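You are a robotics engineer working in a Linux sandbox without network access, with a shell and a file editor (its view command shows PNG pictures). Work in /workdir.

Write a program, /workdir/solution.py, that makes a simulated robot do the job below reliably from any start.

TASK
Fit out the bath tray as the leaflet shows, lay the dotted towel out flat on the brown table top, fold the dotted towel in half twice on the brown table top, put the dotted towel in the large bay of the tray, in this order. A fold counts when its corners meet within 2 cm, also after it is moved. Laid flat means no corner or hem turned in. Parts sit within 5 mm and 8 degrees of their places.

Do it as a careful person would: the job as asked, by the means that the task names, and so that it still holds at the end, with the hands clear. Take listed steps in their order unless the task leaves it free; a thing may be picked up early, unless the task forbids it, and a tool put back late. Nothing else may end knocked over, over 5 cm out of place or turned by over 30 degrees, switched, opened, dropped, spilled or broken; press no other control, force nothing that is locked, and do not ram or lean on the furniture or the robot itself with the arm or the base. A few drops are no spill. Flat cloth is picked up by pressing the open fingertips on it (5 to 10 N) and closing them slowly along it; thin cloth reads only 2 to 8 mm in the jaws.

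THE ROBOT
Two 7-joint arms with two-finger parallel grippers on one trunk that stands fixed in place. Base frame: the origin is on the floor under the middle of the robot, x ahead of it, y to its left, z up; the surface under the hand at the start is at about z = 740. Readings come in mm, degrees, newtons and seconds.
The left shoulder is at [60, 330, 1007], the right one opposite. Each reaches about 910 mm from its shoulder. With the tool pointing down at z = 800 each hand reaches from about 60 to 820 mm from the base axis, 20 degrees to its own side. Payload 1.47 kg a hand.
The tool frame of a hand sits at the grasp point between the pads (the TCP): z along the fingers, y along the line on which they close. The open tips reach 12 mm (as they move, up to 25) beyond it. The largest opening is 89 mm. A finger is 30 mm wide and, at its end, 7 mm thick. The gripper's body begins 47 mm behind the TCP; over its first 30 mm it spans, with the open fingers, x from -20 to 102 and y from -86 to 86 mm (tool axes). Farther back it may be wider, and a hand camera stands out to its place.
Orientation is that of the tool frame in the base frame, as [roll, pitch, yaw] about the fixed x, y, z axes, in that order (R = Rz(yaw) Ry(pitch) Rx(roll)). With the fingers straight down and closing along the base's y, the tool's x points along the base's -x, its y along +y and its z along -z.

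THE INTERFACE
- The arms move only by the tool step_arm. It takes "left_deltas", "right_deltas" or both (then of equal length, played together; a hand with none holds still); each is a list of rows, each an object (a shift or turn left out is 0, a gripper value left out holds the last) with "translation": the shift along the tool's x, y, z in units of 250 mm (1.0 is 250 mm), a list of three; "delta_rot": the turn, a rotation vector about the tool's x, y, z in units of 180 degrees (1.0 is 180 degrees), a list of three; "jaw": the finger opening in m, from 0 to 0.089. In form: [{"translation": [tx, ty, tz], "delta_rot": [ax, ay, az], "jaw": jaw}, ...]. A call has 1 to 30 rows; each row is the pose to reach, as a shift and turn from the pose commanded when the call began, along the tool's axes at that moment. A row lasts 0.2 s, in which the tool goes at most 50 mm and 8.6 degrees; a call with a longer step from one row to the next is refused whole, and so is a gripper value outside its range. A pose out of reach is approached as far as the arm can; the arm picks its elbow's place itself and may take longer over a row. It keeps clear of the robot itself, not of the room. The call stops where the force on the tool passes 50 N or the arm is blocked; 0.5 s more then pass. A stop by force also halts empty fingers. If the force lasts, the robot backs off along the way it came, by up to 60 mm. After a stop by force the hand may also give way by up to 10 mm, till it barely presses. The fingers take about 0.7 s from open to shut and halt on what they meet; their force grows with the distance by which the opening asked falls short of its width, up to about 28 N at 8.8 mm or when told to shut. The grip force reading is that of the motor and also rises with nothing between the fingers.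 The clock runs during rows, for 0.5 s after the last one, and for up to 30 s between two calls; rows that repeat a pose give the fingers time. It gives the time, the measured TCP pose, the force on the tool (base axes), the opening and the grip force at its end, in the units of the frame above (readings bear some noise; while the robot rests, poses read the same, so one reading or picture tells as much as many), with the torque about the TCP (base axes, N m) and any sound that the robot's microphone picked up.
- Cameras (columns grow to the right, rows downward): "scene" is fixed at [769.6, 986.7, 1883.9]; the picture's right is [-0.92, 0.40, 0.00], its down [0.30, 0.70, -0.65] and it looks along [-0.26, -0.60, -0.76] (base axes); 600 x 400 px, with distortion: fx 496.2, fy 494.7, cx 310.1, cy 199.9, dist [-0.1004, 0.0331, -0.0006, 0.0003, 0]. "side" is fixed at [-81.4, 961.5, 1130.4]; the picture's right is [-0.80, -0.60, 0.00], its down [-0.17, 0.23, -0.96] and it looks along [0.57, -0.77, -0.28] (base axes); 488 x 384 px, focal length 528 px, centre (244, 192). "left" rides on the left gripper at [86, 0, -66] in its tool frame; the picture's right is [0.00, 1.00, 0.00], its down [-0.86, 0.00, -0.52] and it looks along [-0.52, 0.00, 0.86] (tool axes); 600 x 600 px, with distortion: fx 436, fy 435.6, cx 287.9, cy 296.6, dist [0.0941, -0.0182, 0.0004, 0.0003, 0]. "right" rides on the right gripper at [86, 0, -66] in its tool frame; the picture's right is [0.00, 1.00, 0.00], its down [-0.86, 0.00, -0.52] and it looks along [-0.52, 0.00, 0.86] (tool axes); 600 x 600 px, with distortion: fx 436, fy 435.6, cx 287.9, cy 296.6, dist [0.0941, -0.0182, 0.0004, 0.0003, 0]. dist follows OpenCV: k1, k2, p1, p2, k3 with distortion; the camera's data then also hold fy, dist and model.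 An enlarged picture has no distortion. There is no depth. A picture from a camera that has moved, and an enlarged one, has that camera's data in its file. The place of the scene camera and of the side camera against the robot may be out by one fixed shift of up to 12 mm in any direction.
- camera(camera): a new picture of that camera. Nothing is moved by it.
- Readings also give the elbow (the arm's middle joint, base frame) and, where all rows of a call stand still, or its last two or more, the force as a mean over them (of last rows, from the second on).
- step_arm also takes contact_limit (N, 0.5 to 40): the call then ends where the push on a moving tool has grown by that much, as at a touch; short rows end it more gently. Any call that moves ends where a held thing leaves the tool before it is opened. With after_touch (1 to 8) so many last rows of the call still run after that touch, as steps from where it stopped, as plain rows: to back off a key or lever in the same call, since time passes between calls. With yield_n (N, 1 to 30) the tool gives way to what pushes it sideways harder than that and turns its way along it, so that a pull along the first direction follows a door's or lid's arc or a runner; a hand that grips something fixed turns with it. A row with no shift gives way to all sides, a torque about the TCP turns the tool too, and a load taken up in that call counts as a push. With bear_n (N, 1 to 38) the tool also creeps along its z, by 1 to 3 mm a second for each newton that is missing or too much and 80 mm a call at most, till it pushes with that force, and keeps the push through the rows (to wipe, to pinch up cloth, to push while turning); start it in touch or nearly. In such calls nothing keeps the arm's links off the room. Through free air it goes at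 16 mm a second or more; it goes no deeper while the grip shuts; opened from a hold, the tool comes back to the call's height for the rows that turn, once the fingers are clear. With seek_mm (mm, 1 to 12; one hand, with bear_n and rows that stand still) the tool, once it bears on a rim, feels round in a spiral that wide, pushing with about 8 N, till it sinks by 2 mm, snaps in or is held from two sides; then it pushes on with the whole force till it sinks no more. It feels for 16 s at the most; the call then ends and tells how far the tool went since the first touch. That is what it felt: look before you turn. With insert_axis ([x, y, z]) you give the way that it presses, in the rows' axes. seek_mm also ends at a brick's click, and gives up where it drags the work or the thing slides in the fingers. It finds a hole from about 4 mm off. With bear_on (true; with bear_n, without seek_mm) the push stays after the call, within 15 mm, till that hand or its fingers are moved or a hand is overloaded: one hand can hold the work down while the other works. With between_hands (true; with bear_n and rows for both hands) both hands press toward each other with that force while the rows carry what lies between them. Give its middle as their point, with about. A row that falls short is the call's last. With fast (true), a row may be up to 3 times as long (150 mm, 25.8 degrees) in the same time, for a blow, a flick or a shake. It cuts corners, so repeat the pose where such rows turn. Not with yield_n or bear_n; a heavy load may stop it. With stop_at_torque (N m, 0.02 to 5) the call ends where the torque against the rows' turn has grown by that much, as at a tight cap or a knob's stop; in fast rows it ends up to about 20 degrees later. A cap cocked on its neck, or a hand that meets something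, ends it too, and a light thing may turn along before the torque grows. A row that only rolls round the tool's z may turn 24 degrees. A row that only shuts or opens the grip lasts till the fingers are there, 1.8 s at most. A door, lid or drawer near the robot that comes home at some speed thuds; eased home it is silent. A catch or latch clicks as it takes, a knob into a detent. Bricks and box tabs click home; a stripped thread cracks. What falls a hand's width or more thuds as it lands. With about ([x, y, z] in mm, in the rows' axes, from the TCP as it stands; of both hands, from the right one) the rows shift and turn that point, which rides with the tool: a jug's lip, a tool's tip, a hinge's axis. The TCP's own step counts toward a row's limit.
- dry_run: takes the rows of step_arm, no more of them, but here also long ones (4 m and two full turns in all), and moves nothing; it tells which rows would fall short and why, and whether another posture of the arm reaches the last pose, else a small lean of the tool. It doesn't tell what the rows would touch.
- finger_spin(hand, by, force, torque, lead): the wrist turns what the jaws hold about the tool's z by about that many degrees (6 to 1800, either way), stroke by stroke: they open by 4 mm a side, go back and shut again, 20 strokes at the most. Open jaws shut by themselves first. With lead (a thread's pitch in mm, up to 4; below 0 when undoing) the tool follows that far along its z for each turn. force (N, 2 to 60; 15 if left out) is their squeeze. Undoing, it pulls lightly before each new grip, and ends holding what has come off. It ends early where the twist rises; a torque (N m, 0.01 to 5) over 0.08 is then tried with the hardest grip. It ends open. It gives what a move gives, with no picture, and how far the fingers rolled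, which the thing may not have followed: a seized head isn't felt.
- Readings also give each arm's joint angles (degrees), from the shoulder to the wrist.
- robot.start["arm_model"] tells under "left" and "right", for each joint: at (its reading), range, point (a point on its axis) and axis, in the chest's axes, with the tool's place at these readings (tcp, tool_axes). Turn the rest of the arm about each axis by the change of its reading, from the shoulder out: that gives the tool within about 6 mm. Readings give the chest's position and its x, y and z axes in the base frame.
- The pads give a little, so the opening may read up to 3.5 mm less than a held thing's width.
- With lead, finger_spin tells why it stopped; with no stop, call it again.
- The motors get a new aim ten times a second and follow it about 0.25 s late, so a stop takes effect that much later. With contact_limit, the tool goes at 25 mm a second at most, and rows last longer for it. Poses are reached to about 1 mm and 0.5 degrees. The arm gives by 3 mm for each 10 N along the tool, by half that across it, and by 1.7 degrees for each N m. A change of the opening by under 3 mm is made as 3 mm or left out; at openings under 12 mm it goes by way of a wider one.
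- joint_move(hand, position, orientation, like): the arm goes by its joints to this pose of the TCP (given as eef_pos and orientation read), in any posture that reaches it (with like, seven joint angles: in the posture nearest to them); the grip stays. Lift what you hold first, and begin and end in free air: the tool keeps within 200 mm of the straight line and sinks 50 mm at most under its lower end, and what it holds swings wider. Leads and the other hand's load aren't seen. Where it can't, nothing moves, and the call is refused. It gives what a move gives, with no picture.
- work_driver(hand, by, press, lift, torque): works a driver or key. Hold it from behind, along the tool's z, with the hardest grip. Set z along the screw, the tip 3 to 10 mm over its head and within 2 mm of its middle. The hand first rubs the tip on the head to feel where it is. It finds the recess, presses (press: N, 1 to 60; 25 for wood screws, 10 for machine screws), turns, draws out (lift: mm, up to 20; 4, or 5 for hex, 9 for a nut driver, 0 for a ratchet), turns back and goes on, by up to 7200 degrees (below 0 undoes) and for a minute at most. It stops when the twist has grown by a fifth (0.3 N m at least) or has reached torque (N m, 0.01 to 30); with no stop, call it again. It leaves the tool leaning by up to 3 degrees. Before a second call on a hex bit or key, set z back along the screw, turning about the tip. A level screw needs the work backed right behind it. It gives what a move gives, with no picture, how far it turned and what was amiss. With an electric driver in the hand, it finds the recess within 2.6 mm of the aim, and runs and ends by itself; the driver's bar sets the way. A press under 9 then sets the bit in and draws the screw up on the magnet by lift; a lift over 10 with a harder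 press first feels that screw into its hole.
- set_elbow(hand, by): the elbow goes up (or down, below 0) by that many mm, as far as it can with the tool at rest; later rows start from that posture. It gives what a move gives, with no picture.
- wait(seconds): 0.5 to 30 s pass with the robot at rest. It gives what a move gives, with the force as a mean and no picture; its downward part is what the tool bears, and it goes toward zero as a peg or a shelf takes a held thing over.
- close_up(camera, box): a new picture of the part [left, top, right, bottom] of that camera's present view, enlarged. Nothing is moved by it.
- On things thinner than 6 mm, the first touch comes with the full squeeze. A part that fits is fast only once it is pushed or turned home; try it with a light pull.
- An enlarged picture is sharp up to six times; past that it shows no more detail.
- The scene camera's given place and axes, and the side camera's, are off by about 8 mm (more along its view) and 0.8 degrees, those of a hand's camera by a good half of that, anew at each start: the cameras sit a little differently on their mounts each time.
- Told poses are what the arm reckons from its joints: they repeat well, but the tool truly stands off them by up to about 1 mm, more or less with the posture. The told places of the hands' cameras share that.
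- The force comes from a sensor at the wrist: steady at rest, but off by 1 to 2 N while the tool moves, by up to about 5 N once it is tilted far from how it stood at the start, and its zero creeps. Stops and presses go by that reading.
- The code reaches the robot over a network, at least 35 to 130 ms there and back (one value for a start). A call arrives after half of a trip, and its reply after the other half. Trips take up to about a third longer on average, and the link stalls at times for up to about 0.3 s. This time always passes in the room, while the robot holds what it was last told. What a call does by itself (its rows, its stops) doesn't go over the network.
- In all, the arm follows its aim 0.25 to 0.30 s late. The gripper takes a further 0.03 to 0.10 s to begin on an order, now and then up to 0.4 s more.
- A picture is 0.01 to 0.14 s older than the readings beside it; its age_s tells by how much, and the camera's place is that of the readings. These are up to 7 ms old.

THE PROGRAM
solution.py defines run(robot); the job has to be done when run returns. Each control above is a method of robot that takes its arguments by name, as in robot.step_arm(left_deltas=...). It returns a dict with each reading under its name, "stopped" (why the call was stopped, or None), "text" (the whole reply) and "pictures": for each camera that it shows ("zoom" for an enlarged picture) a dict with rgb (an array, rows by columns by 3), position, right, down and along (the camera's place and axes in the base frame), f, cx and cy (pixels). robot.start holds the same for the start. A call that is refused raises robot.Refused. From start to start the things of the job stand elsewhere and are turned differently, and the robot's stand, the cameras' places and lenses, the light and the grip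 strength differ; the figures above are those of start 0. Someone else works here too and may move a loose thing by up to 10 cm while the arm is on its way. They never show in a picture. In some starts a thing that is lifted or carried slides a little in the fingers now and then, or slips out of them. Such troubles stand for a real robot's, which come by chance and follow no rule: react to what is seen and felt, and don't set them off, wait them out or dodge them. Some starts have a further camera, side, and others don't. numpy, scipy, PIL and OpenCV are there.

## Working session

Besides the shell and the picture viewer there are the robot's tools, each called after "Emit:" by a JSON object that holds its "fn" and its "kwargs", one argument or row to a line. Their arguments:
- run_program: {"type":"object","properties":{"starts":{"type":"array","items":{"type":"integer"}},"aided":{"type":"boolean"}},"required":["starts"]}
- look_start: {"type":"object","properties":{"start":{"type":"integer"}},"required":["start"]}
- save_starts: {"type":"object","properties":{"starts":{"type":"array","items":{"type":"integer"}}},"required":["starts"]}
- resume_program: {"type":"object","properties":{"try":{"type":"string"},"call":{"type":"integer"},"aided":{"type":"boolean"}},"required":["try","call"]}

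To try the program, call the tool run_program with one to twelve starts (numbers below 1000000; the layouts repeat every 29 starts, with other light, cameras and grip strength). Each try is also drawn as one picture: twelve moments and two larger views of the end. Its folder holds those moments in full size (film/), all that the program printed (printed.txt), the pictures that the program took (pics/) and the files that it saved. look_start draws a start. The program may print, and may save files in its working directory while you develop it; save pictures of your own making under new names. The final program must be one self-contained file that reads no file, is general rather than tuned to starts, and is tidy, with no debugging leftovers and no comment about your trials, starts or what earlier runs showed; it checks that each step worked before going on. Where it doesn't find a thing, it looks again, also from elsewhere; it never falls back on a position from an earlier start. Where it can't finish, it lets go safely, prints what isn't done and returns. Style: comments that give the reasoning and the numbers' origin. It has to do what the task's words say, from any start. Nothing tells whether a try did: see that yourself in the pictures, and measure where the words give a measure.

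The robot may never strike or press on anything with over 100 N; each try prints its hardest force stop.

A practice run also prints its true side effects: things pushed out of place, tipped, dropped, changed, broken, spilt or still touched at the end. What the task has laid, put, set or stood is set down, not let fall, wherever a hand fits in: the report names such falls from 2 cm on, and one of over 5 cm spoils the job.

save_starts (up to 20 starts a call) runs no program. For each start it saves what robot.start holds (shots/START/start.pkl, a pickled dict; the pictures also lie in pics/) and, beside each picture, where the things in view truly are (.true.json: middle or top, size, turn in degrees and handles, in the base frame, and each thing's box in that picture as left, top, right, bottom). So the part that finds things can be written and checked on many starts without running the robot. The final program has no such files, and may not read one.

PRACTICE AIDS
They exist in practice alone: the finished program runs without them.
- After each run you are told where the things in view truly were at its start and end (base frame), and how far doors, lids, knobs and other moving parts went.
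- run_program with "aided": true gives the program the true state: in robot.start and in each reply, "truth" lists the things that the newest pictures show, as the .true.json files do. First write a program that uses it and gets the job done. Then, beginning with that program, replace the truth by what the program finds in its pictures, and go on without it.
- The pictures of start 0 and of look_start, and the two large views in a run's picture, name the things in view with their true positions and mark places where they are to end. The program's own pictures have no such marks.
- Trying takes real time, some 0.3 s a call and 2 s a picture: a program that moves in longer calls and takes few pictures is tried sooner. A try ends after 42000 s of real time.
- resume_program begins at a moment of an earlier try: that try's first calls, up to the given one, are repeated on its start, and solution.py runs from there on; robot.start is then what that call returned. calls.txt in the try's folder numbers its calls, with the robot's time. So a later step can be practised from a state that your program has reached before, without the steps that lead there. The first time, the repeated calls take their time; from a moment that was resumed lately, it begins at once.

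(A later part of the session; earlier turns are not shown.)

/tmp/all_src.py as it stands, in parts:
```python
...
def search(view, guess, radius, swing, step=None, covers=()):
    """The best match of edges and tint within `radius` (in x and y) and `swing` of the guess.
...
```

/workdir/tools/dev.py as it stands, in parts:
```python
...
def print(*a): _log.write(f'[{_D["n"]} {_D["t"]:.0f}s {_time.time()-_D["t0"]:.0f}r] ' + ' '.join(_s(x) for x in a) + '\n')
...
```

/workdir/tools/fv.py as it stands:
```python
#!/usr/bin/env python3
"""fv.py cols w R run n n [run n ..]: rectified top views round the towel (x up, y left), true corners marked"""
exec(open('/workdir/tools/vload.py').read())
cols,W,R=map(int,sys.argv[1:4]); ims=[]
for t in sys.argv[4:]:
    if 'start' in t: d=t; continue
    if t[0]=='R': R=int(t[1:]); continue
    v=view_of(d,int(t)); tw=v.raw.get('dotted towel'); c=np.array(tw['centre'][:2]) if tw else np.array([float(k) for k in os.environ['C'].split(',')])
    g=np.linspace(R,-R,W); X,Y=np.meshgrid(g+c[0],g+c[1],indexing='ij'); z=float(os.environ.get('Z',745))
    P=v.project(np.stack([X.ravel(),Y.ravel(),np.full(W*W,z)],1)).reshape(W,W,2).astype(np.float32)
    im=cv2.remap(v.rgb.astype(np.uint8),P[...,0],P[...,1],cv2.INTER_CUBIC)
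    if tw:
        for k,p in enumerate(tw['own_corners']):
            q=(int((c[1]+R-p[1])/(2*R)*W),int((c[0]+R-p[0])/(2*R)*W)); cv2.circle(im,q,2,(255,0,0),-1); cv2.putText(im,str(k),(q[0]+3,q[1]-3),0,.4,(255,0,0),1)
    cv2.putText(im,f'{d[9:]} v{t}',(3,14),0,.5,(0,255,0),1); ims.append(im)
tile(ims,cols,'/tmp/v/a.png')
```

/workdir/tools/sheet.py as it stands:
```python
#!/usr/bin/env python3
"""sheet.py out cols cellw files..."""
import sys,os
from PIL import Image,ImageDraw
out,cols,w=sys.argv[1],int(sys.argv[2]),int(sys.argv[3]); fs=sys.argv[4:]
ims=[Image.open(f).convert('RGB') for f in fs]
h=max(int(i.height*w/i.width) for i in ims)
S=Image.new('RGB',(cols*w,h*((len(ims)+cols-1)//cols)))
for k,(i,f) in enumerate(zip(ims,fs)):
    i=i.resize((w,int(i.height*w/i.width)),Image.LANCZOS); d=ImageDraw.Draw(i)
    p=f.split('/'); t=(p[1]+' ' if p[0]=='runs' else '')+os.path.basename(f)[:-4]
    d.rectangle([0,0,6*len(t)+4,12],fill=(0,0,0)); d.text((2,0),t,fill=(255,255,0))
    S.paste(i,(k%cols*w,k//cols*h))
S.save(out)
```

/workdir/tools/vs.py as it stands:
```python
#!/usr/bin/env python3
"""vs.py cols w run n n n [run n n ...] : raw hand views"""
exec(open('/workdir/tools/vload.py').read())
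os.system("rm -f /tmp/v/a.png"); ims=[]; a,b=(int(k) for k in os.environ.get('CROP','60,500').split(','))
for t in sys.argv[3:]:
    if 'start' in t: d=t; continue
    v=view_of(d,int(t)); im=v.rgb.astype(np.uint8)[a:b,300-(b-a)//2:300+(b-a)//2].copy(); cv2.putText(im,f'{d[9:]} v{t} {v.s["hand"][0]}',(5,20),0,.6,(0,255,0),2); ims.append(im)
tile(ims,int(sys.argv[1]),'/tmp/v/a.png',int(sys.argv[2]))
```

```bash
cd /workdir; cat src/g_cloth.py; cat tools/cc.py; python3 - <<'E'
import re
for s in (116,119,121,127,138,141):
    L=open(f'/workdir/runs/032_start{s}/log.txt').read().split('\n'); print('==',s)
    idx=[i for i,l in enumerate(L) if re.search(r'> fold \[',l)]
    tops=[i for i in range(idx[0]) if ' TOP ' in L[i]]; v=''
    for l in L[tops[-1]:idx[1]]:
        m=re.search(r'look \w+ view(\d+)',l)
        if m: v=m.group(1)
        m=re.search(r'^\[(\d+) .*?\] (PEEK \w+( \w+)?|TOP).*? (\[\[.*?\]\]) open \S+ top (\S+)',l)
        if m and 'left' not in m.group(2): print(m.group(1),'v'+v,m.group(2).replace('PEEK ',''),m.group(4).replace('],[',' | ').strip('[]'))
        elif 'PINCHED' in l: print(l.split('] ',1)[1][8:60],end=' ')
        if m and 'right' in m.group(2): break
E
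```

```text
# ---------------------------------------------------------------------------------------------
# Reading the towel
#
# Its dots stand in 30 rows parallel to the short hems, 13.7 apart both ways, every other row set
# off by half. Places on the cloth are (along the long hem, along the short hem) from a corner.
# A fold cuts through dots and a hem never does, which tells a corner from a mere point.
# ---------------------------------------------------------------------------------------------

LONG, SHORT = 410.0, 320.0
HALF_PITCH = 6.83
GLARE = 1.5             # by how much the white cloth's outline seems to lie outside its hem


class CornerPattern:
    """The dots round a corner; the row along its short hem is a full one or an offset one."""

    def __init__(self, offset):
        steps = grid(range(-3, 10, 2), range(10))
        steps = steps[((steps[:, 0] // 2 + steps[:, 1] + offset) % 2 == 1) & (steps.sum(1) < 11)]
        dots = HALF_PITCH * steps[np.argsort(steps.max(1) + steps.sum(1) / 2)]
        self.dots = dots[dots.min(1) > 0]
        self.left_out = dots[(dots[:, 0] > 0) & (dots[:, 1] == 0)][:2]  # the hem would cut them
        self.beyond = dots[(dots[:, 0] < 0) & (dots[:, 1] > 0)][:5]

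    def carry(self, found, places):
        """Where places on the cloth lie, going by the nearest of the dots found so far."""
        known = np.c_[self.dots[:found.shape[1]], np.ones(found.shape[1])]
        shares = []
        for place in places:
            weights = np.exp(-norm(known[:, :2] - place) / 9)
            shares.append([*place, 1] @ np.linalg.pinv(known * weights[:, None]) * weights)
        return np.array(shares) @ found

    def hems(self, found):
        """What a millimetre along either hem comes to on the table."""
        known = self.dots[:found.shape[1]]
        return np.linalg.pinv(known - known.mean(0)) @ found


class Tip:
    """A place to take the towel by. A true corner has `hems`: its long and its short one's way."""

    def __init__(self, place, inward, hems=None, score=1.0, free=1.0):
        self.place, self.inward, self.hems = place, unit(inward), hems
        self.score = score      # how surely it is a corner
        self.free = free        # the share of bare table round it
        self.missing = 0.0      # by how much the cloth falls short of it

    def bite(self, depth):
        return self.place + depth * self.inward


class Cloth:
    """The towel as one view shows it."""

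    def __init__(self, view, centre, radius, z=TABLE + 3, covers=()):
        self.plan = plan = Plan(view, centre[:2] - radius, centre[:2] + radius, z, 0.6, covers)
        dots = dots_of(plan).astype(np.uint8)
        self.dots = plan.low + cv2.connectedComponentsWithStats(dots)[3][1:] * plan.step
        near = plan.seen & (cv2.distanceTransform(1 - dots, cv2.DIST_L2, 3) * plan.step < 13)
        red, blue = np.moveaxis(plan.tones[..., :2] + plan.tones[..., 2:], -1, 0)
        brightest = cv2.dilate(blur(blue, 1), disc(6 / plan.step))
        self.white = near & (blue > np.maximum(brightest - 0.5, 0.3))
        self.mask = self.white | near & (blur(blue - red, 1) > 0.45)
        solid = cv2.morphologyEx(self.mask.astype(np.uint8), cv2.MORPH_CLOSE, disc(3))
        contours, _ = cv2.findContours(cv2.morphologyEx(solid, cv2.MORPH_OPEN, disc(3)),
                                       cv2.RETR_EXTERNAL, cv2.CHAIN_APPROX_NONE)
        contour = max(contours, key=cv2.contourArea, default=np.zeros((1, 1, 2), np.int32))
        self.area = cv2.contourArea(contour) * plan.step ** 2
        self.outline = plan.low + contour[:, 0] * plan.step
        inner_sight = cv2.erode(plan.seen.astype(np.uint8), disc(5), borderValue=0)
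        self.cut = self.share(inner_sight, self.outline[None])[0] < 0.5

    def share(self, mask, points):
        return sample(mask.astype(np.float32), (points - self.plan.low) / self.plan.step)

    def match(self, pattern):
        """Try every three neighbouring dots as the first three of a corner.

        The pattern has to go on from them inward, and to end at both hems with a white margin.
        """
        tree = cKDTree(self.dots)
        near = tree.query(self.dots, 7)[1]
        found = np.vstack([self.dots[near[:, [0, *pair]]]
                           for pair in itertools.permutations(range(1, 7), 2)])
        fit, weights = 0, 1 / pattern.dots[3:].sum(1)
        for place, weight in zip(pattern.dots[3:], weights / weights.sum()):
            guess = pattern.carry(found, [place])
            miss, index = tree.query(guess)
            found = np.hstack([found, np.where(miss[..., None] < 4.5, self.dots[index], guess)])
            fit = fit + weight * np.clip(1.4 - miss[:, 0] / 4, 0, 1)

        def beside_hems(mask, inset, line):
            return np.minimum(*[self.share(mask, pattern.carry(found, places)).mean(1)
                                for places in (grid([inset], line), grid(line, [inset]))])

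        margin = beside_hems(self.white, 2.0, np.arange(3, 46, 2))
        free = beside_hems(self.plan.seen & ~self.mask, -5, np.arange(0, 30, 2))
        left_out = self.share(self.white, pattern.carry(found, pattern.left_out + [0, 2])).mean(1)
        goes_on = (tree.query(pattern.carry(found, pattern.beyond))[0] < 3).mean(1)
        hems = pattern.hems(found[:, :7])
        most, least = np.linalg.svd(hems, compute_uv=False).T
        regular = np.clip(2 * least - 0.6, 0, 1) * np.clip(4.6 - 3 * most, 0, 1)
        scores = fit * regular * margin * (0.5 + 0.5 * left_out) * np.minimum(1.2 - goes_on, 1)
        places = pattern.carry(found, [(0, 0)])[:, 0]
        return [Tip(places[k], hems[k].sum(0), unit(hems[k]), scores[k], free[k])
                for k in np.flatnonzero(scores > 0.62)]

    def corners(self):
        """The true corners that lie open, on the table or on other cloth; the surest first."""
        corners = []
        if len(self.dots) > 12:
            matches = self.match(CornerPattern(0)) + self.match(CornerPattern(1))
            for corner in sorted(matches, key=lambda corner: -corner.score - corner.free):
                if all(norm(corner.place - other.place) > 20 for other in corners):
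                    corners.append(corner)
        return corners

    def tips(self):
        """Corners that can be taken alone, then the outline's other sharp points."""
        tips = [corner for corner in self.corners() if corner.free > 0.8]
        arms = unit([np.roll(self.outline, way * 42, 0) - self.outline for way in (1, -1)])
        inward = unit(arms.sum(0))
        convex = self.share(self.mask, (self.outline + 8 * inward)[None])[0] > 0.5
        whole = ~(self.cut | np.roll(self.cut, 20) | np.roll(self.cut, -20))
        sharpness = np.where(convex & whole, (arms[0] * arms[1]).sum(1), -1)
        for k in np.argsort(-sharpness)[:np.sum(sharpness > -0.75)]:
            if all(norm(self.outline[k] - other.place) > 30 for other in tips):
                tips.append(Tip(self.outline[k], inward[k], score=0.2 + 0.2 * sharpness[k]))
        return tips

    def box(self):
        """The corners of the least rectangle round it: near right, near left, far right, far left."""
        points = cv2.boxPoints(cv2.minAreaRect(self.outline.astype(np.float32))).astype(float)
        return np.array([max(points, key=lambda point: point @ way) for way in grid((-1, 1), (-1, 1))])

    def frame(self):
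        """The same four as the hems give them, whatever has become of the corners themselves.

        Each is where the two sides' lines cross, fitted over 90 mm beside what is missing.
        """
        box, frame = self.box(), []
        for k, corner in enumerate(box):
            axes = unit(box[[k ^ 1, k ^ 2]] - corner)
            local, fits = (self.outline - corner) @ axes.T, []
            start = np.clip(1.5 * norm(local).min() + 8, 30, 90)
            for along, across in (local.T, local.T[::-1]):
                side = (abs(along - start - 45) < 45) & (across < 0.5 * along + 10)
                fits.append(np.polyfit(along[side], across[side], 1) if side.sum() > 30 else (0, 30))
            (slope_a, offset_a), (slope_b, offset_b) = fits
            crossing = np.linalg.solve([[-slope_a, 1], [1, -slope_b]], [offset_a, offset_b])
            frame.append(Tip(corner + (crossing + GLARE) @ axes, axes.sum(0)))
            frame[k].missing = norm(self.outline - frame[k].place).min()
        return frame

    def middle(self, first, second):
        """The middle of the side between two corners of the frame, facing the opposite one."""
        places = np.array([corner.place for corner in self.frame()])
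        middle = places[[first, second]].mean(0)
        return Tip(middle, places.mean(0) - middle)

    def sides(self):
        """The lengths of the frame's right, left, near and far side."""
        places = np.array([corner.place for corner in self.frame()])
        return norm(places[[0, 1, 0, 2]] - places[[2, 3, 1, 3]])
#!/usr/bin/env python3
"""cc.py w run n n n [run n ...]: per view one row: whole towel + crops of its four own corners"""
exec(open('/workdir/tools/vload.py').read())
W=int(sys.argv[1]); ims=[]
for t in sys.argv[2:]:
    if 'start' in t: d=t; continue
    v=view_of(d,int(t)); rgb=v.rgb.astype(np.uint8); C=np.array(v.raw['dotted towel']['own_corners'],float); P=v.project(C)
    m=v.project(np.array([v.raw['dotted towel']['centre']],float))[0]
    im=cv2.resize(cv2.getRectSubPix(rgb,(460,460),tuple(map(float,m))),(W,W),interpolation=cv2.INTER_AREA); cv2.putText(im,f'{d[9:]} v{t}',(3,14),0,.5,(0,255,0),1); ims.append(im)
    for k,p in enumerate(P):
        im=cv2.resize(cv2.getRectSubPix(rgb,(80,80),tuple(map(float,p))),(W,W),interpolation=cv2.INTER_CUBIC); cv2.circle(im,(W//2,W//2),2,(255,0,0),-1); cv2.putText(im,f'c{k} z{C[k,2]-740:.0f}',(3,14),0,.5,(0,255,0),1); ims.append(im)
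tile(ims,5,'/tmp/v/a.png')
== 116
320 v TOP 631,368,741 | 319,374,741 | 319,-31,741 | 639,-40,742
{right:2.4} {left:2.0} 334 v84 held 605,338,765 | 321,371,741 | 324,-36,741 | 613,-21,763
337 v86 laid 342,346,755 | 317,373,741 | 324,-36,741 | 350,-10,751
345 v88 let right 321,364,754 | 316,373,741 | 324,-37,741 | 330,-26,756
== 119
346 v TOP 669,287,741 | 354,280,757 | 352,-124,745 | 668,-115,755
{right:1.5} {left:2.0} 360 v92 held 643,258,760 | 363,282,757 | 361,-123,745 | 648,-96,777
363 v94 laid 371,257,747 | 355,280,758 | 363,-122,745 | 378,-100,766
371 v96 let right 350,278,757 | 350,282,754 | 361,-123,744 | 362,-116,744
== 121
496 v TOP 671,-92,741 | 351,-83,741 | 362,324,741 | 676,306,751
{right:2.0} {left:2.8} 510 v151 held 643,-68,766 | 362,-92,741 | 369,318,741 | 654,281,772
513 v153 laid 373,-58,756 | 366,-89,741 | 362,319,741 | 386,296,760
521 v155 let right 348,-78,742 | 363,-91,741 | 360,320,741 | 367,318,750
== 127
398 v TOP 402,-128,741 | 721,-119,753 | 721,283,745 | 406,287,748
{right:2.0} {left:2.0} 412 v119 held 410,-125,741 | 695,-93,777 | 704,250,770 | 411,288,748
415 v121 laid 407,-125,741 | 424,-96,762 | 421,258,759 | 409,288,750
423 v123 let right 406,-125,741 | 408,-110,751 | 408,286,751 | 406,289,744
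== 138
315 v TOP 728,239,742 | 410,243,741 | 402,-162,744 | 723,-168,748
{right:1.6} {left:2.0} 331 v73 held 705,213,761 | 421,245,741 | 412,-161,744 | 702,-149,773
334 v75 laid 436,214,749 | 420,247,741 | 410,-161,744 | 433,-141,761
342 v77 let right 420,216,753 | 420,247,741 | 409,-161,743 | 418,-153,750
== 141
441 v TOP 660,-85,742 | 344,-80,756 | 346,324,741 | 667,322,749
{right:2.1} {left:2.3} 455 v103 held 634,-58,766 | 354,-84,756 | 351,322,741 | 641,294,771
458 v105 laid 365,-55,756 | 351,-83,757 | 349,322,741 | 373,299,758
466 v107 let right 342,-75,755 | 347,-86,749 | 349,322,741 | 356,316,752
```

```bash
cd /workdir && CROP=60,440 python3 tools/vs.py 6 300 032_start116 87 88 032_start119 95 96 032_start121 154 155 032_start127 122 123 032_start138 76 77 032_start141 106 107 032_start138 71 73 75 032_start127 116 118 120
```

```text
(no output)
```

View /tmp/v/a.png

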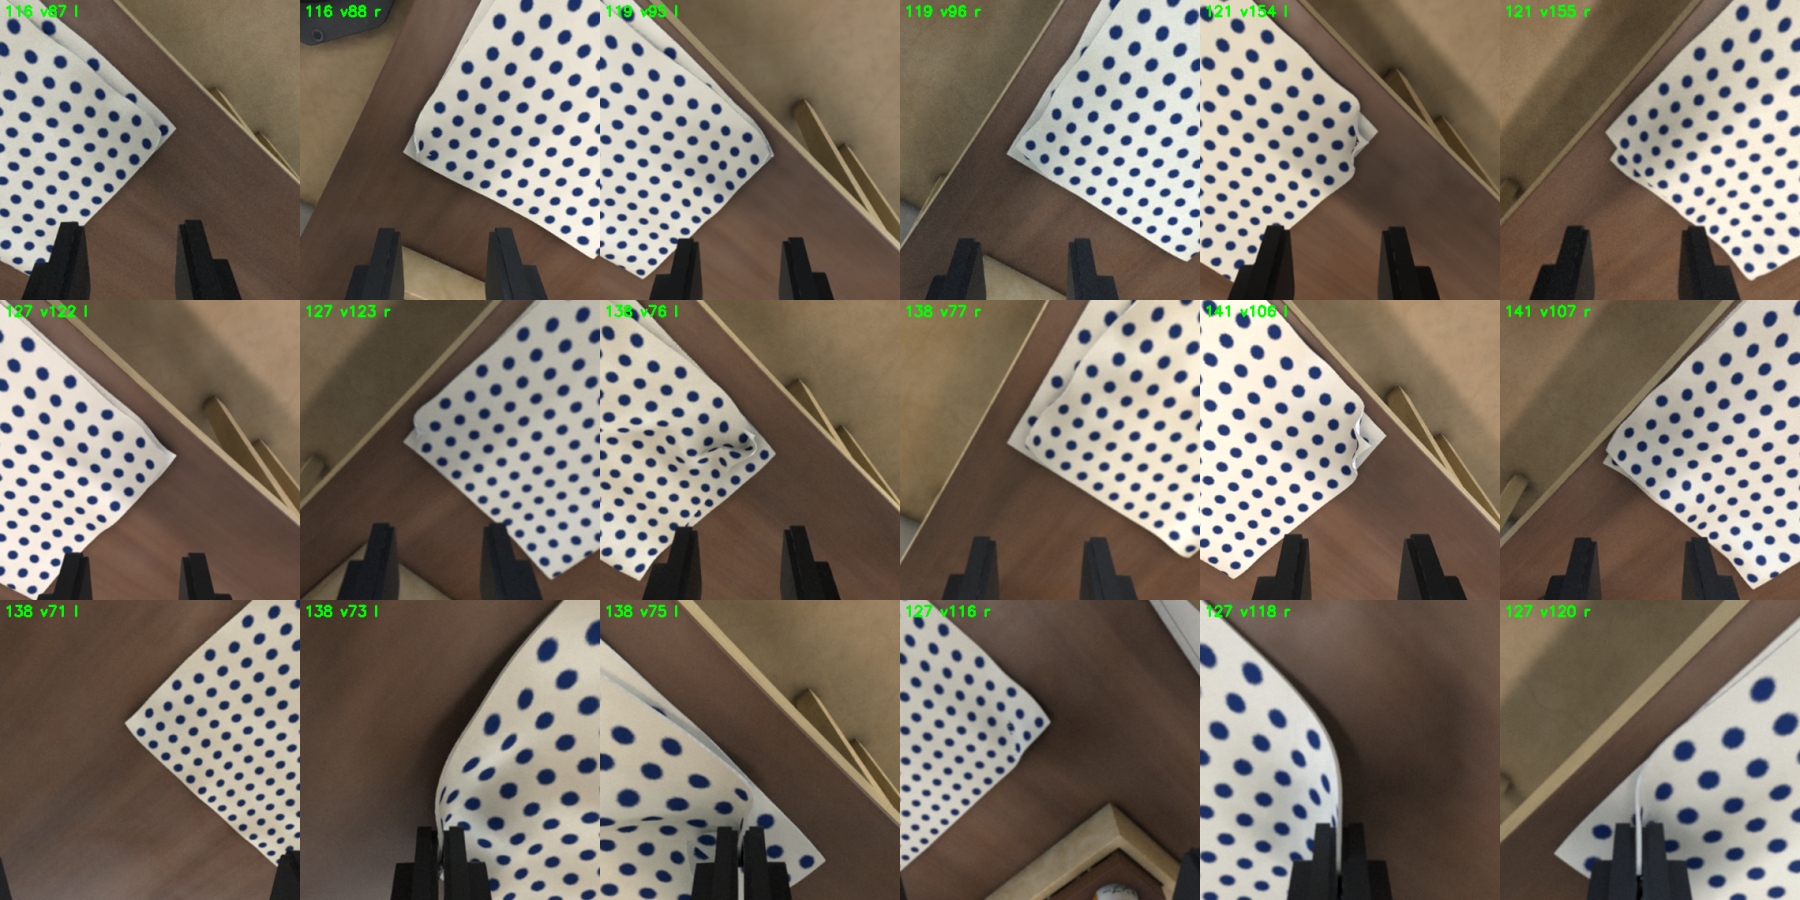

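```bash
cd /workdir && awk '/^\[/{n=substr($1,2)+0} n>=342 && n<=351' runs/032_start116/log.txt | grep -v -E "PEEK|look" | cut -c1-200; echo; awk '/^\[/{n=substr($1,2)+0} n>=632 && n<=638' runs/032_start118/log.txt | grep -v -E "PEEK|look" | cut -c1-260; cat runs/032_start116/printed.txt | head; ls runs/032_start116 runs/032_start116/film | head -40
```

```text
[342 666s 3199r]   . step_ r4 [337.4,-19.2,774.7,-59.7,0.1,-0.0] F[0.2,0.3,0.0] w30.4 g0 q[-32,64,84,134,-74,68,-23]
[343 668s 3210r]   . step_ r9 [317.6,-30.9,767.3,-59.6,0.3,0.1] F[1.0,-0.4,4.2] w30.4 g0 q[-34,64,84,138,-76,67,-21]
[344 670s 3218r]   . step_ r3 [342.7,-17.4,874.2,-59.6,-0.4,-0.0] F[0.2,0.2,0.0] w30.4 g0 q[-37,60,99,130,-61,78,-28]
[345 670s 3219r] > fold_again
[346 674s 3227r]   . step_ r13 [359.9,-455.4,995.1,-128.7,-0.2,0.3] F[0.1,0.2,-0.1] w88.7 g0 q[-116,73,127,134,-51,102,-23]
[346 674s 3227r]   . stopped: stopped in row 13 (right hand): the arm was blocked (forearm on something outside); the co
[346 674s 3227r] Trying again: the move was stopped: stopped in row 13 (right hand): the arm was blocked (forearm on something outside); the commanded pose is now the measured one.
[346 674s 3227r] > recover
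[347 677s 3230r]   . step_ l7 [363.3,542.5,1020.1,94.9,0.2,-0.2] F[0.1,0.1,-0.2] w88.7 g0 q[-73,-25,32,129,14,74,-133]
[348 678s 3234r]   . step_ r3 [361.4,-482.2,1001.8,-132.2,-0.2,0.3] F[0.1,0.4,-0.2] w88.7 g0 q[-121,68,126,132,-49,99,-27]
[348 678s 3234r]   . stopped: stopped in row 3 (right hand): the arm was blocked (forearm on something outside); the com
[348 678s 3234r] > fold_again
[349 680s 3236r]   . step_ r2 [362.7,-535.4,1017.6,-139.4,0.2,0.1] F[0.2,0.3,-0.1] w88.7 g0 q[-123,66,124,125,-51,101,-28]
[349 680s 3236r]   . stopped: stopped in row 2 (right hand): the arm was blocked (forearm on something outside); the com
[349 680s 3236r] Trying again: the move was stopped: stopped in row 2 (right hand): the arm was blocked (forearm on something outside); the commanded pose is now the measured one.
[349 680s 3236r] > recover
[350 680s 3239r]   . step_ l2 [363.8,542.3,1024.2,94.7,0.4,0.2] F[0.4,-0.6,0.5] w88.7 g0 q[-72,-25,31,128,13,74,-132] r2 [362.2,-535.5,1018.3,-139.4,0.1,0.2] F[0.0,0.6,0.0] w88.7 g0 q[-123,66,124,125,
[350 680s 3239r]   . stopped: stopped in row 2 (right hand): the arm was blocked; the commanded pose is now the measured
[351 684s 3245r]   . joint r0 [461.7,-330.5,1128.9,-180.1,20.1,-0.2] F[0.0,0.3,0.3] w88.7 g0 q[-34,-34,24,124,18,68,-15]

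[632 1216s 5689r]   . step_ r4 [241.0,19.8,774.1,-49.8,-0.1,0.0] F[0.0,0.2,-0.6] w30.4 g0 q[-18,40,77,140,-59,47,-26]
[633 1219s 5703r]   . step_ r9 [221.8,4.9,767.3,-49.8,0.4,0.0] F[0.4,0.4,0.5] w30.4 g0 q[-19,38,78,145,-60,44,-23]
[633 1219s 5703r]   . stopped: stopped in row 9 (right hand): the force on the tool changed by as much as was asked; the 
[634 1220s 5708r]   . step_ r3 [245.3,22.7,875.9,-49.8,0.1,-0.1] F[0.7,0.4,-0.4] w30.4 g0 q[-33,39,101,137,-45,61,-34]
[635 1220s 5709r] > fold_again
[636 1225s 5718r]   . step_ r14 [354.1,-494.8,1005.5,-138.4,-0.5,0.2] F[0.0,0.2,-0.4] w88.8 g0 q[-123,68,126,131,-49,100,-23]
[636 1225s 5718r]   . stopped: stopped in row 14 (right hand): the arm was blocked (forearm on something outside); the co
[636 1225s 5718r] Trying again: the move was stopped: stopped in row 14 (right hand): the arm was blocked (forearm on something outside); the commanded pose is now the measured one.
[636 1225s 5718r] > recover
[637 1226s 5722r]   . step_ l6 [363.2,542.9,1020.4,95.2,0.1,-0.1] F[0.2,-0.2,-0.3] w88.8 g0 q[-58,-22,19,129,8,72,-127]
[638 1227s 5724r]   . step_ r2 [363.0,-541.3,1019.5,-144.0,-0.1,0.1] F[0.2,0.1,-0.2] w88.8 g0 q[-123,66,124,124,-51,101,-24]
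runs/032_start116:
calls.txt
film
film.png
log.txt
pics
printed.txt
solution.py
state.pkl
views

runs/032_start116/film:
00_0s.png
01_40s.png
02_81s.png
03_105s.png
04_135s.png
05_177s.png
06_249s.png
07_316s.png
08_398s.png
09_499s.png
10_696s.png
11_802s.png
```

```bash
cd /workdir && for s in 118 122 124 125 129 132; do echo "$s: $(sed -n '/ROOM/,$p' runs/032_start$s/log.txt | grep -E 'ROOM| TOP |> (fold |stroke|slide|spread|unfold|draw_out|lay_open)|STRETCHED|Trying' | sed -E 's/.*TOP view([0-9]+).*/v\1/; s/.*> ([a-z_]+).*/\1/; s/.*STRETCHED ([0-9]+).*/S\1/; s/.*Trying again.*/!/; s/.*ROOM//' | tr '\n' ' ')"; done;  for s in 116 119 121 127 138 141; do echo "$s: $(sed -n '/ROOM/,$p' runs/032_start$s/log.txt | grep -E 'ROOM|> (draw_out|lay_open)|STRETCHED|Trying' | sed -E 's/.*TOP view([0-9]+).*/v\1/; s/.*> ([a-z_]+).*/\1/; s/.*STRETCHED ([0-9]+).*/S\1/; s/.*Trying again.*/!/; s/.*ROOM//' | tr '\n' ' ')"; done
```

```text
118:  [555.0,-9.9] [47.0,95.7] spread v110 S254 lay_open spread v119 S308 lay_open spread v127 S332 v136 stroke stroke v137 stroke v138 spread S337 v147 stroke stroke v148 stroke stroke v149 spread S348 v158 stroke stroke v160 stroke stroke ! spread v161 S349 v170 stroke stroke v171 stroke v172 fold ! v181 fold ! v182 fold ! spread v183 S338 v192 spread v193 
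122:  [681.0,-129.8] [5.0,176.1] spread v74 ! spread v79 ! spread v84 S156 draw_out spread v89 S239 lay_open spread v98 S366 v108 spread v109 S440 lay_open spread v117 S352 v125 stroke v126 spread S349 v135 stroke v136 slide v137 fold ! v138 fold ! spread v139 S353 
124:  [723.0,-40.7] [5.0,115.5] spread v35 ! spread v38 S277 lay_open spread v47 S362 ! draw_out spread v51 S323 v60 spread v61 S390 v71 spread v72 S371 v82 spread v83 S374 ! spread v89 S390 v98 spread v99 S440 lay_open spread v107 S345 v115 spread v116 S439 lay_open 
125:  [725.0,-99.7] [11.0,56.3] spread v53 S438 lay_open spread v61 S355 v69 stroke v70 slide v71 fold ! v72 fold ! spread v73 S364 v82 stroke v83 fold v92 fold ! v93 fold ! v94 fold ! spread v95 S394 v104 spread v105 S394 v114 spread v115 S403 lay_open spread v123 S402 lay_open spread v130 S421 lay_open spread v139 S333 v148 stroke 
129:  [729.0,-152.8] [17.0,155.1] spread v102 S287 lay_open spread v112 S391 v122 spread v123 S327 v132 stroke stroke v134 spread v135 ! spread v138 S325 v147 stroke v149 spread v150 S440 lay_open spread v158 S353 v166 spread v167 ! spread v168 S354 v177 spread v178 S365 
132:  [585.0,-60.2] [17.0,96.1] spread v61 S151 draw_out spread v65 S362 v75 stroke ! v76 stroke ! v77 spread S440 lay_open spread v85 ! spread v86 ! spread v87 ! spread v88 ! spread v91 draw_out spread v94 S440 lay_open spread v102 S249 lay_open spread v110 S298 lay_open spread v118 S313 lay_open spread v125 S352 v134 stroke v135 spread S348 v144 stroke v145 spread 
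116:  [627.0,-31.2] [11.0,75.1] S297 lay_open S383 ! ! 
119:  [673.0,-119.9] [11.0,85.9] S440 lay_open S372 
121:  [677.0,-98.5] [11.0,166.5] S254 lay_open S428 lay_open S341 S364 
127:  [717.0,-126.7] [17.0,136.1] S441 lay_open S370 
138:  [727.0,-163.3] [11.0,146.9] ! S284 lay_open S343 
141:  [667.0,-88.7] [5.0,115.4] S439 lay_open S349 S364 
```

```bash
cd /workdir && python3 tools/sheet.py /tmp/v/a.png 3 600 runs/032_start116/film/00_0s.png runs/032_start116/film/10_696s.png runs/032_start118/film/00_0s.png start0/pics/000_scene.png start0/pics/000_side.png runs/032_start132/film/00_0s.png
```

```text
(no output)
```

View /tmp/v/a.png

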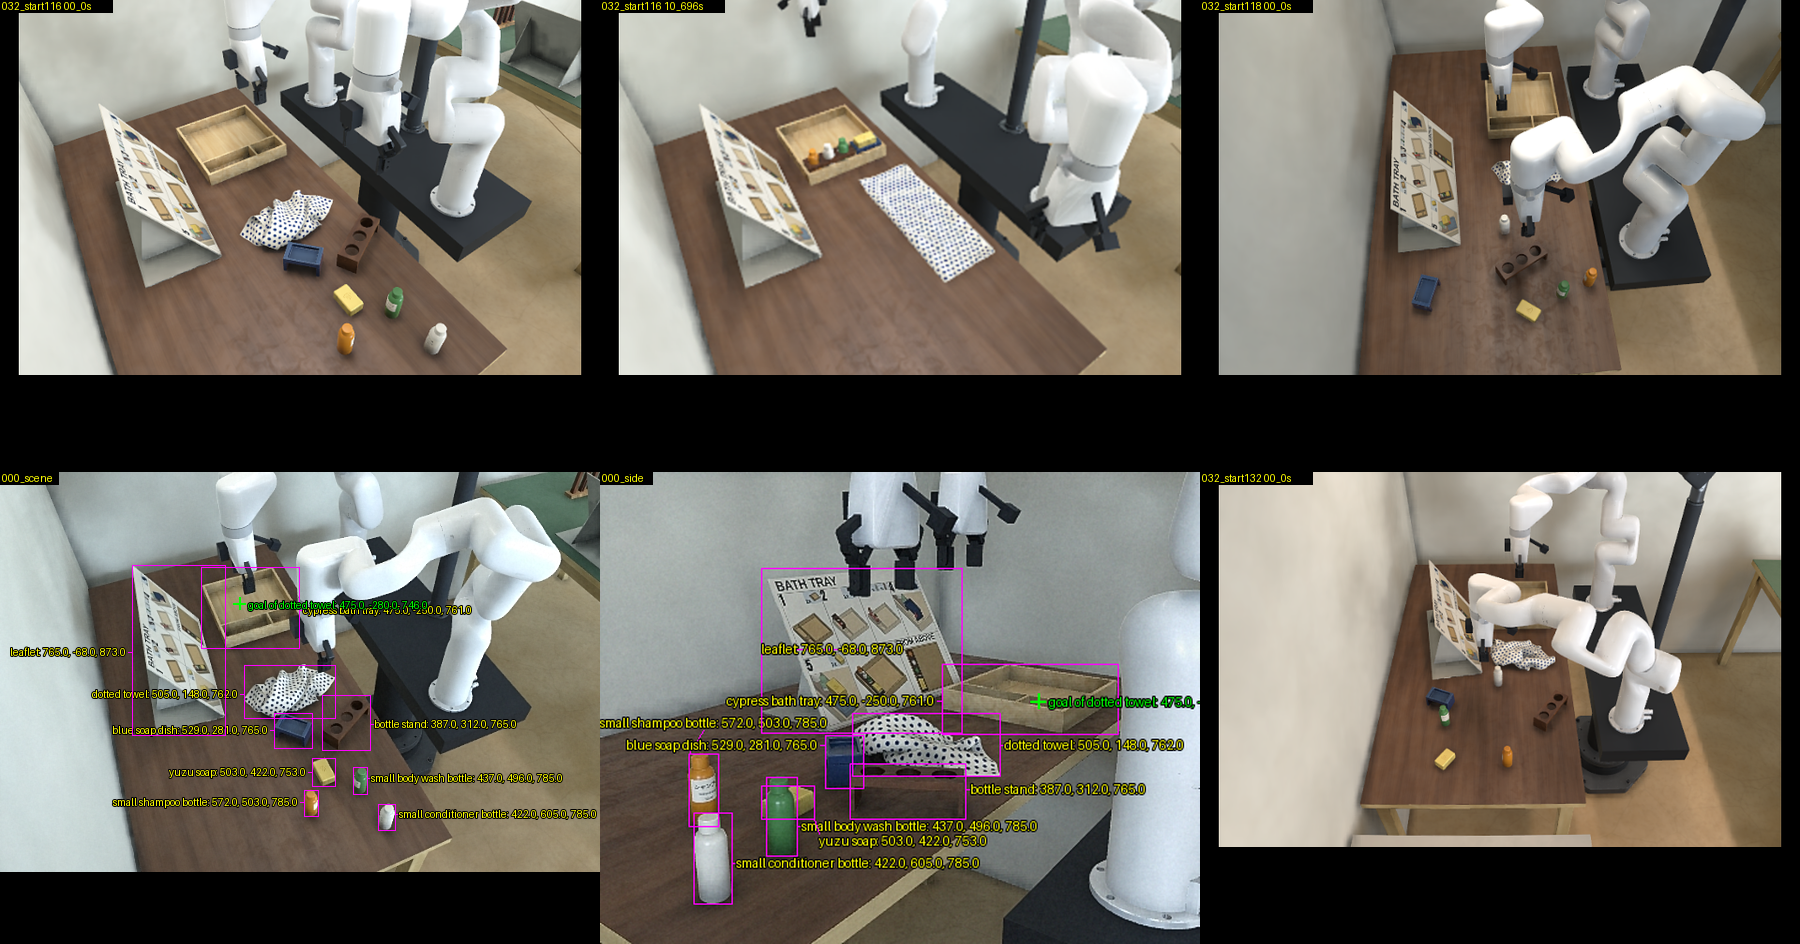

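```bash
cd /workdir; python3 tools/fv.py 5 380 240 032_start118 136 138 147 149 158 160 170 172 032_start132 75 134 135 144 145 032_start129 122 132 134 147 149 166 177; sed -n '/ROOM/,$p' runs/032_start118/log.txt | grep -E "TOP view(136|137|138|147|148|149|158|160|170|171|172) " | sed -E 's/.*TOP view//; s/ open.*sides/ sides/; s/tips.*//'; for x in "132 75|134|135|144|145" "129 122|132|134|147|149|166|177"; do set -- $x; grep -E "TOP view($2) " runs/032_start$1/log.txt | sed -E 's/.*TOP view//; s/ open.*sides/ sides/; s/tips.*//'; done
```

```text
136 area 0.961 [[571,347,760],[302,383,741],[270,-12,744],[543,19,751]] sides [305,308,410,398] blunt [0,14,19,20] 
137 area 1.019 [[573,416,741],[278,410,741],[251,12,744],[557,18,765]] sides [321,319,416,413] blunt [0,16,7,5] 
138 area 1.020 [[551,445,741],[254,432,741],[236,35,744],[542,46,765]] sides [320,320,415,413] blunt [0,16,7,5] 
147 area 0.980 [[278,387,741],[545,361,752],[551,-9,746],[267,-1,741]] sides [301,319,413,393] blunt [3,14,1,21] 
148 area 0.997 [[256,411,741],[526,388,752],[534,5,746],[251,21,741]] sides [300,317,411,407] blunt [1,11,2,20] 
149 area 1.014 [[252,425,741],[536,418,759],[529,16,746],[244,31,741]] sides [300,317,413,413] blunt [2,8,2,5] 
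158 area 0.996 [[560,386,753],[274,366,741],[260,-26,741],[537,8,748]] sides [309,321,415,404] blunt [3,19,15,5] 
160 area 0.998 [[603,325,755],[313,320,741],[287,-68,741],[568,-67,756]] sides [307,326,413,404] blunt [2,18,6,12] 
170 area 0.959 [[293,422,741],[547,358,751],[551,-13,747],[261,23,741]] sides [315,291,414,396] blunt [9,7,2,14] 
171 area 1.027 [[266,419,741],[570,370,761],[536,-23,747],[242,14,741]] sides [315,323,416,415] blunt [5,4,1,11] 
172 area 1.025 [[266,419,741],[574,373,762],[536,-23,747],[242,14,741]] sides [314,323,416,414] blunt [5,3,1,5] 
75 area 0.953 [[584,350,741],[261,312,741],[321,-96,743],[552,-15,753]] sides [293,326,412,405] blunt [0,0,33,4] 
134 area 0.938 [[567,343,752],[294,320,741],[286,-83,749],[597,-52,754]] sides [320,288,413,372] blunt [0,14,0,2] 
135 area 0.942 [[566,343,751],[286,326,741],[286,-83,749],[597,-52,754]] sides [319,290,415,372] blunt [0,5,1,1] 
144 area 0.962 [[260,344,747],[567,320,752],[578,-46,756],[291,-69,741]] sides [301,323,414,382] blunt [1,1,7,13] 
145 area 0.964 [[260,344,747],[576,327,757],[578,-46,756],[291,-69,741]] sides [301,324,414,382] blunt [1,1,7,5] 
122 area 0.550 [[635,-117,741],[737,-174,741],[450,115,741],[726,257,750]] sides [253,348,425,475] blunt [23,0,194,42] 
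132 area 0.905 [[423,-142,742],[694,-138,753],[728,221,741],[416,235,749]] sides [288,325,395,392] blunt [2,10,26,6] 
134 area 0.782 [[423,-142,742],[694,-138,753],[728,221,741],[409,243,747]] sides [313,334,314,406] blunt [7,1,48,28] 
147 area 0.892 [[423,-153,741],[707,-163,761],[731,210,741],[414,213,754]] sides [307,325,370,400] blunt [2,7,17,6] 
149 area 0.804 [[423,-153,741],[707,-163,761],[731,210,741],[414,213,754]] sides [305,334,311,398] blunt [8,7,20,19] 
166 area 0.937 [[721,-169,744],[446,-95,749],[424,255,744],[733,220,755]] sides [267,321,402,413] blunt [19,3,10,12] 
177 area 0.945 [[734,-152,742],[449,-98,749],[418,256,745],[736,244,746]] sides [269,325,412,407] blunt [20,3,10,5] 
```

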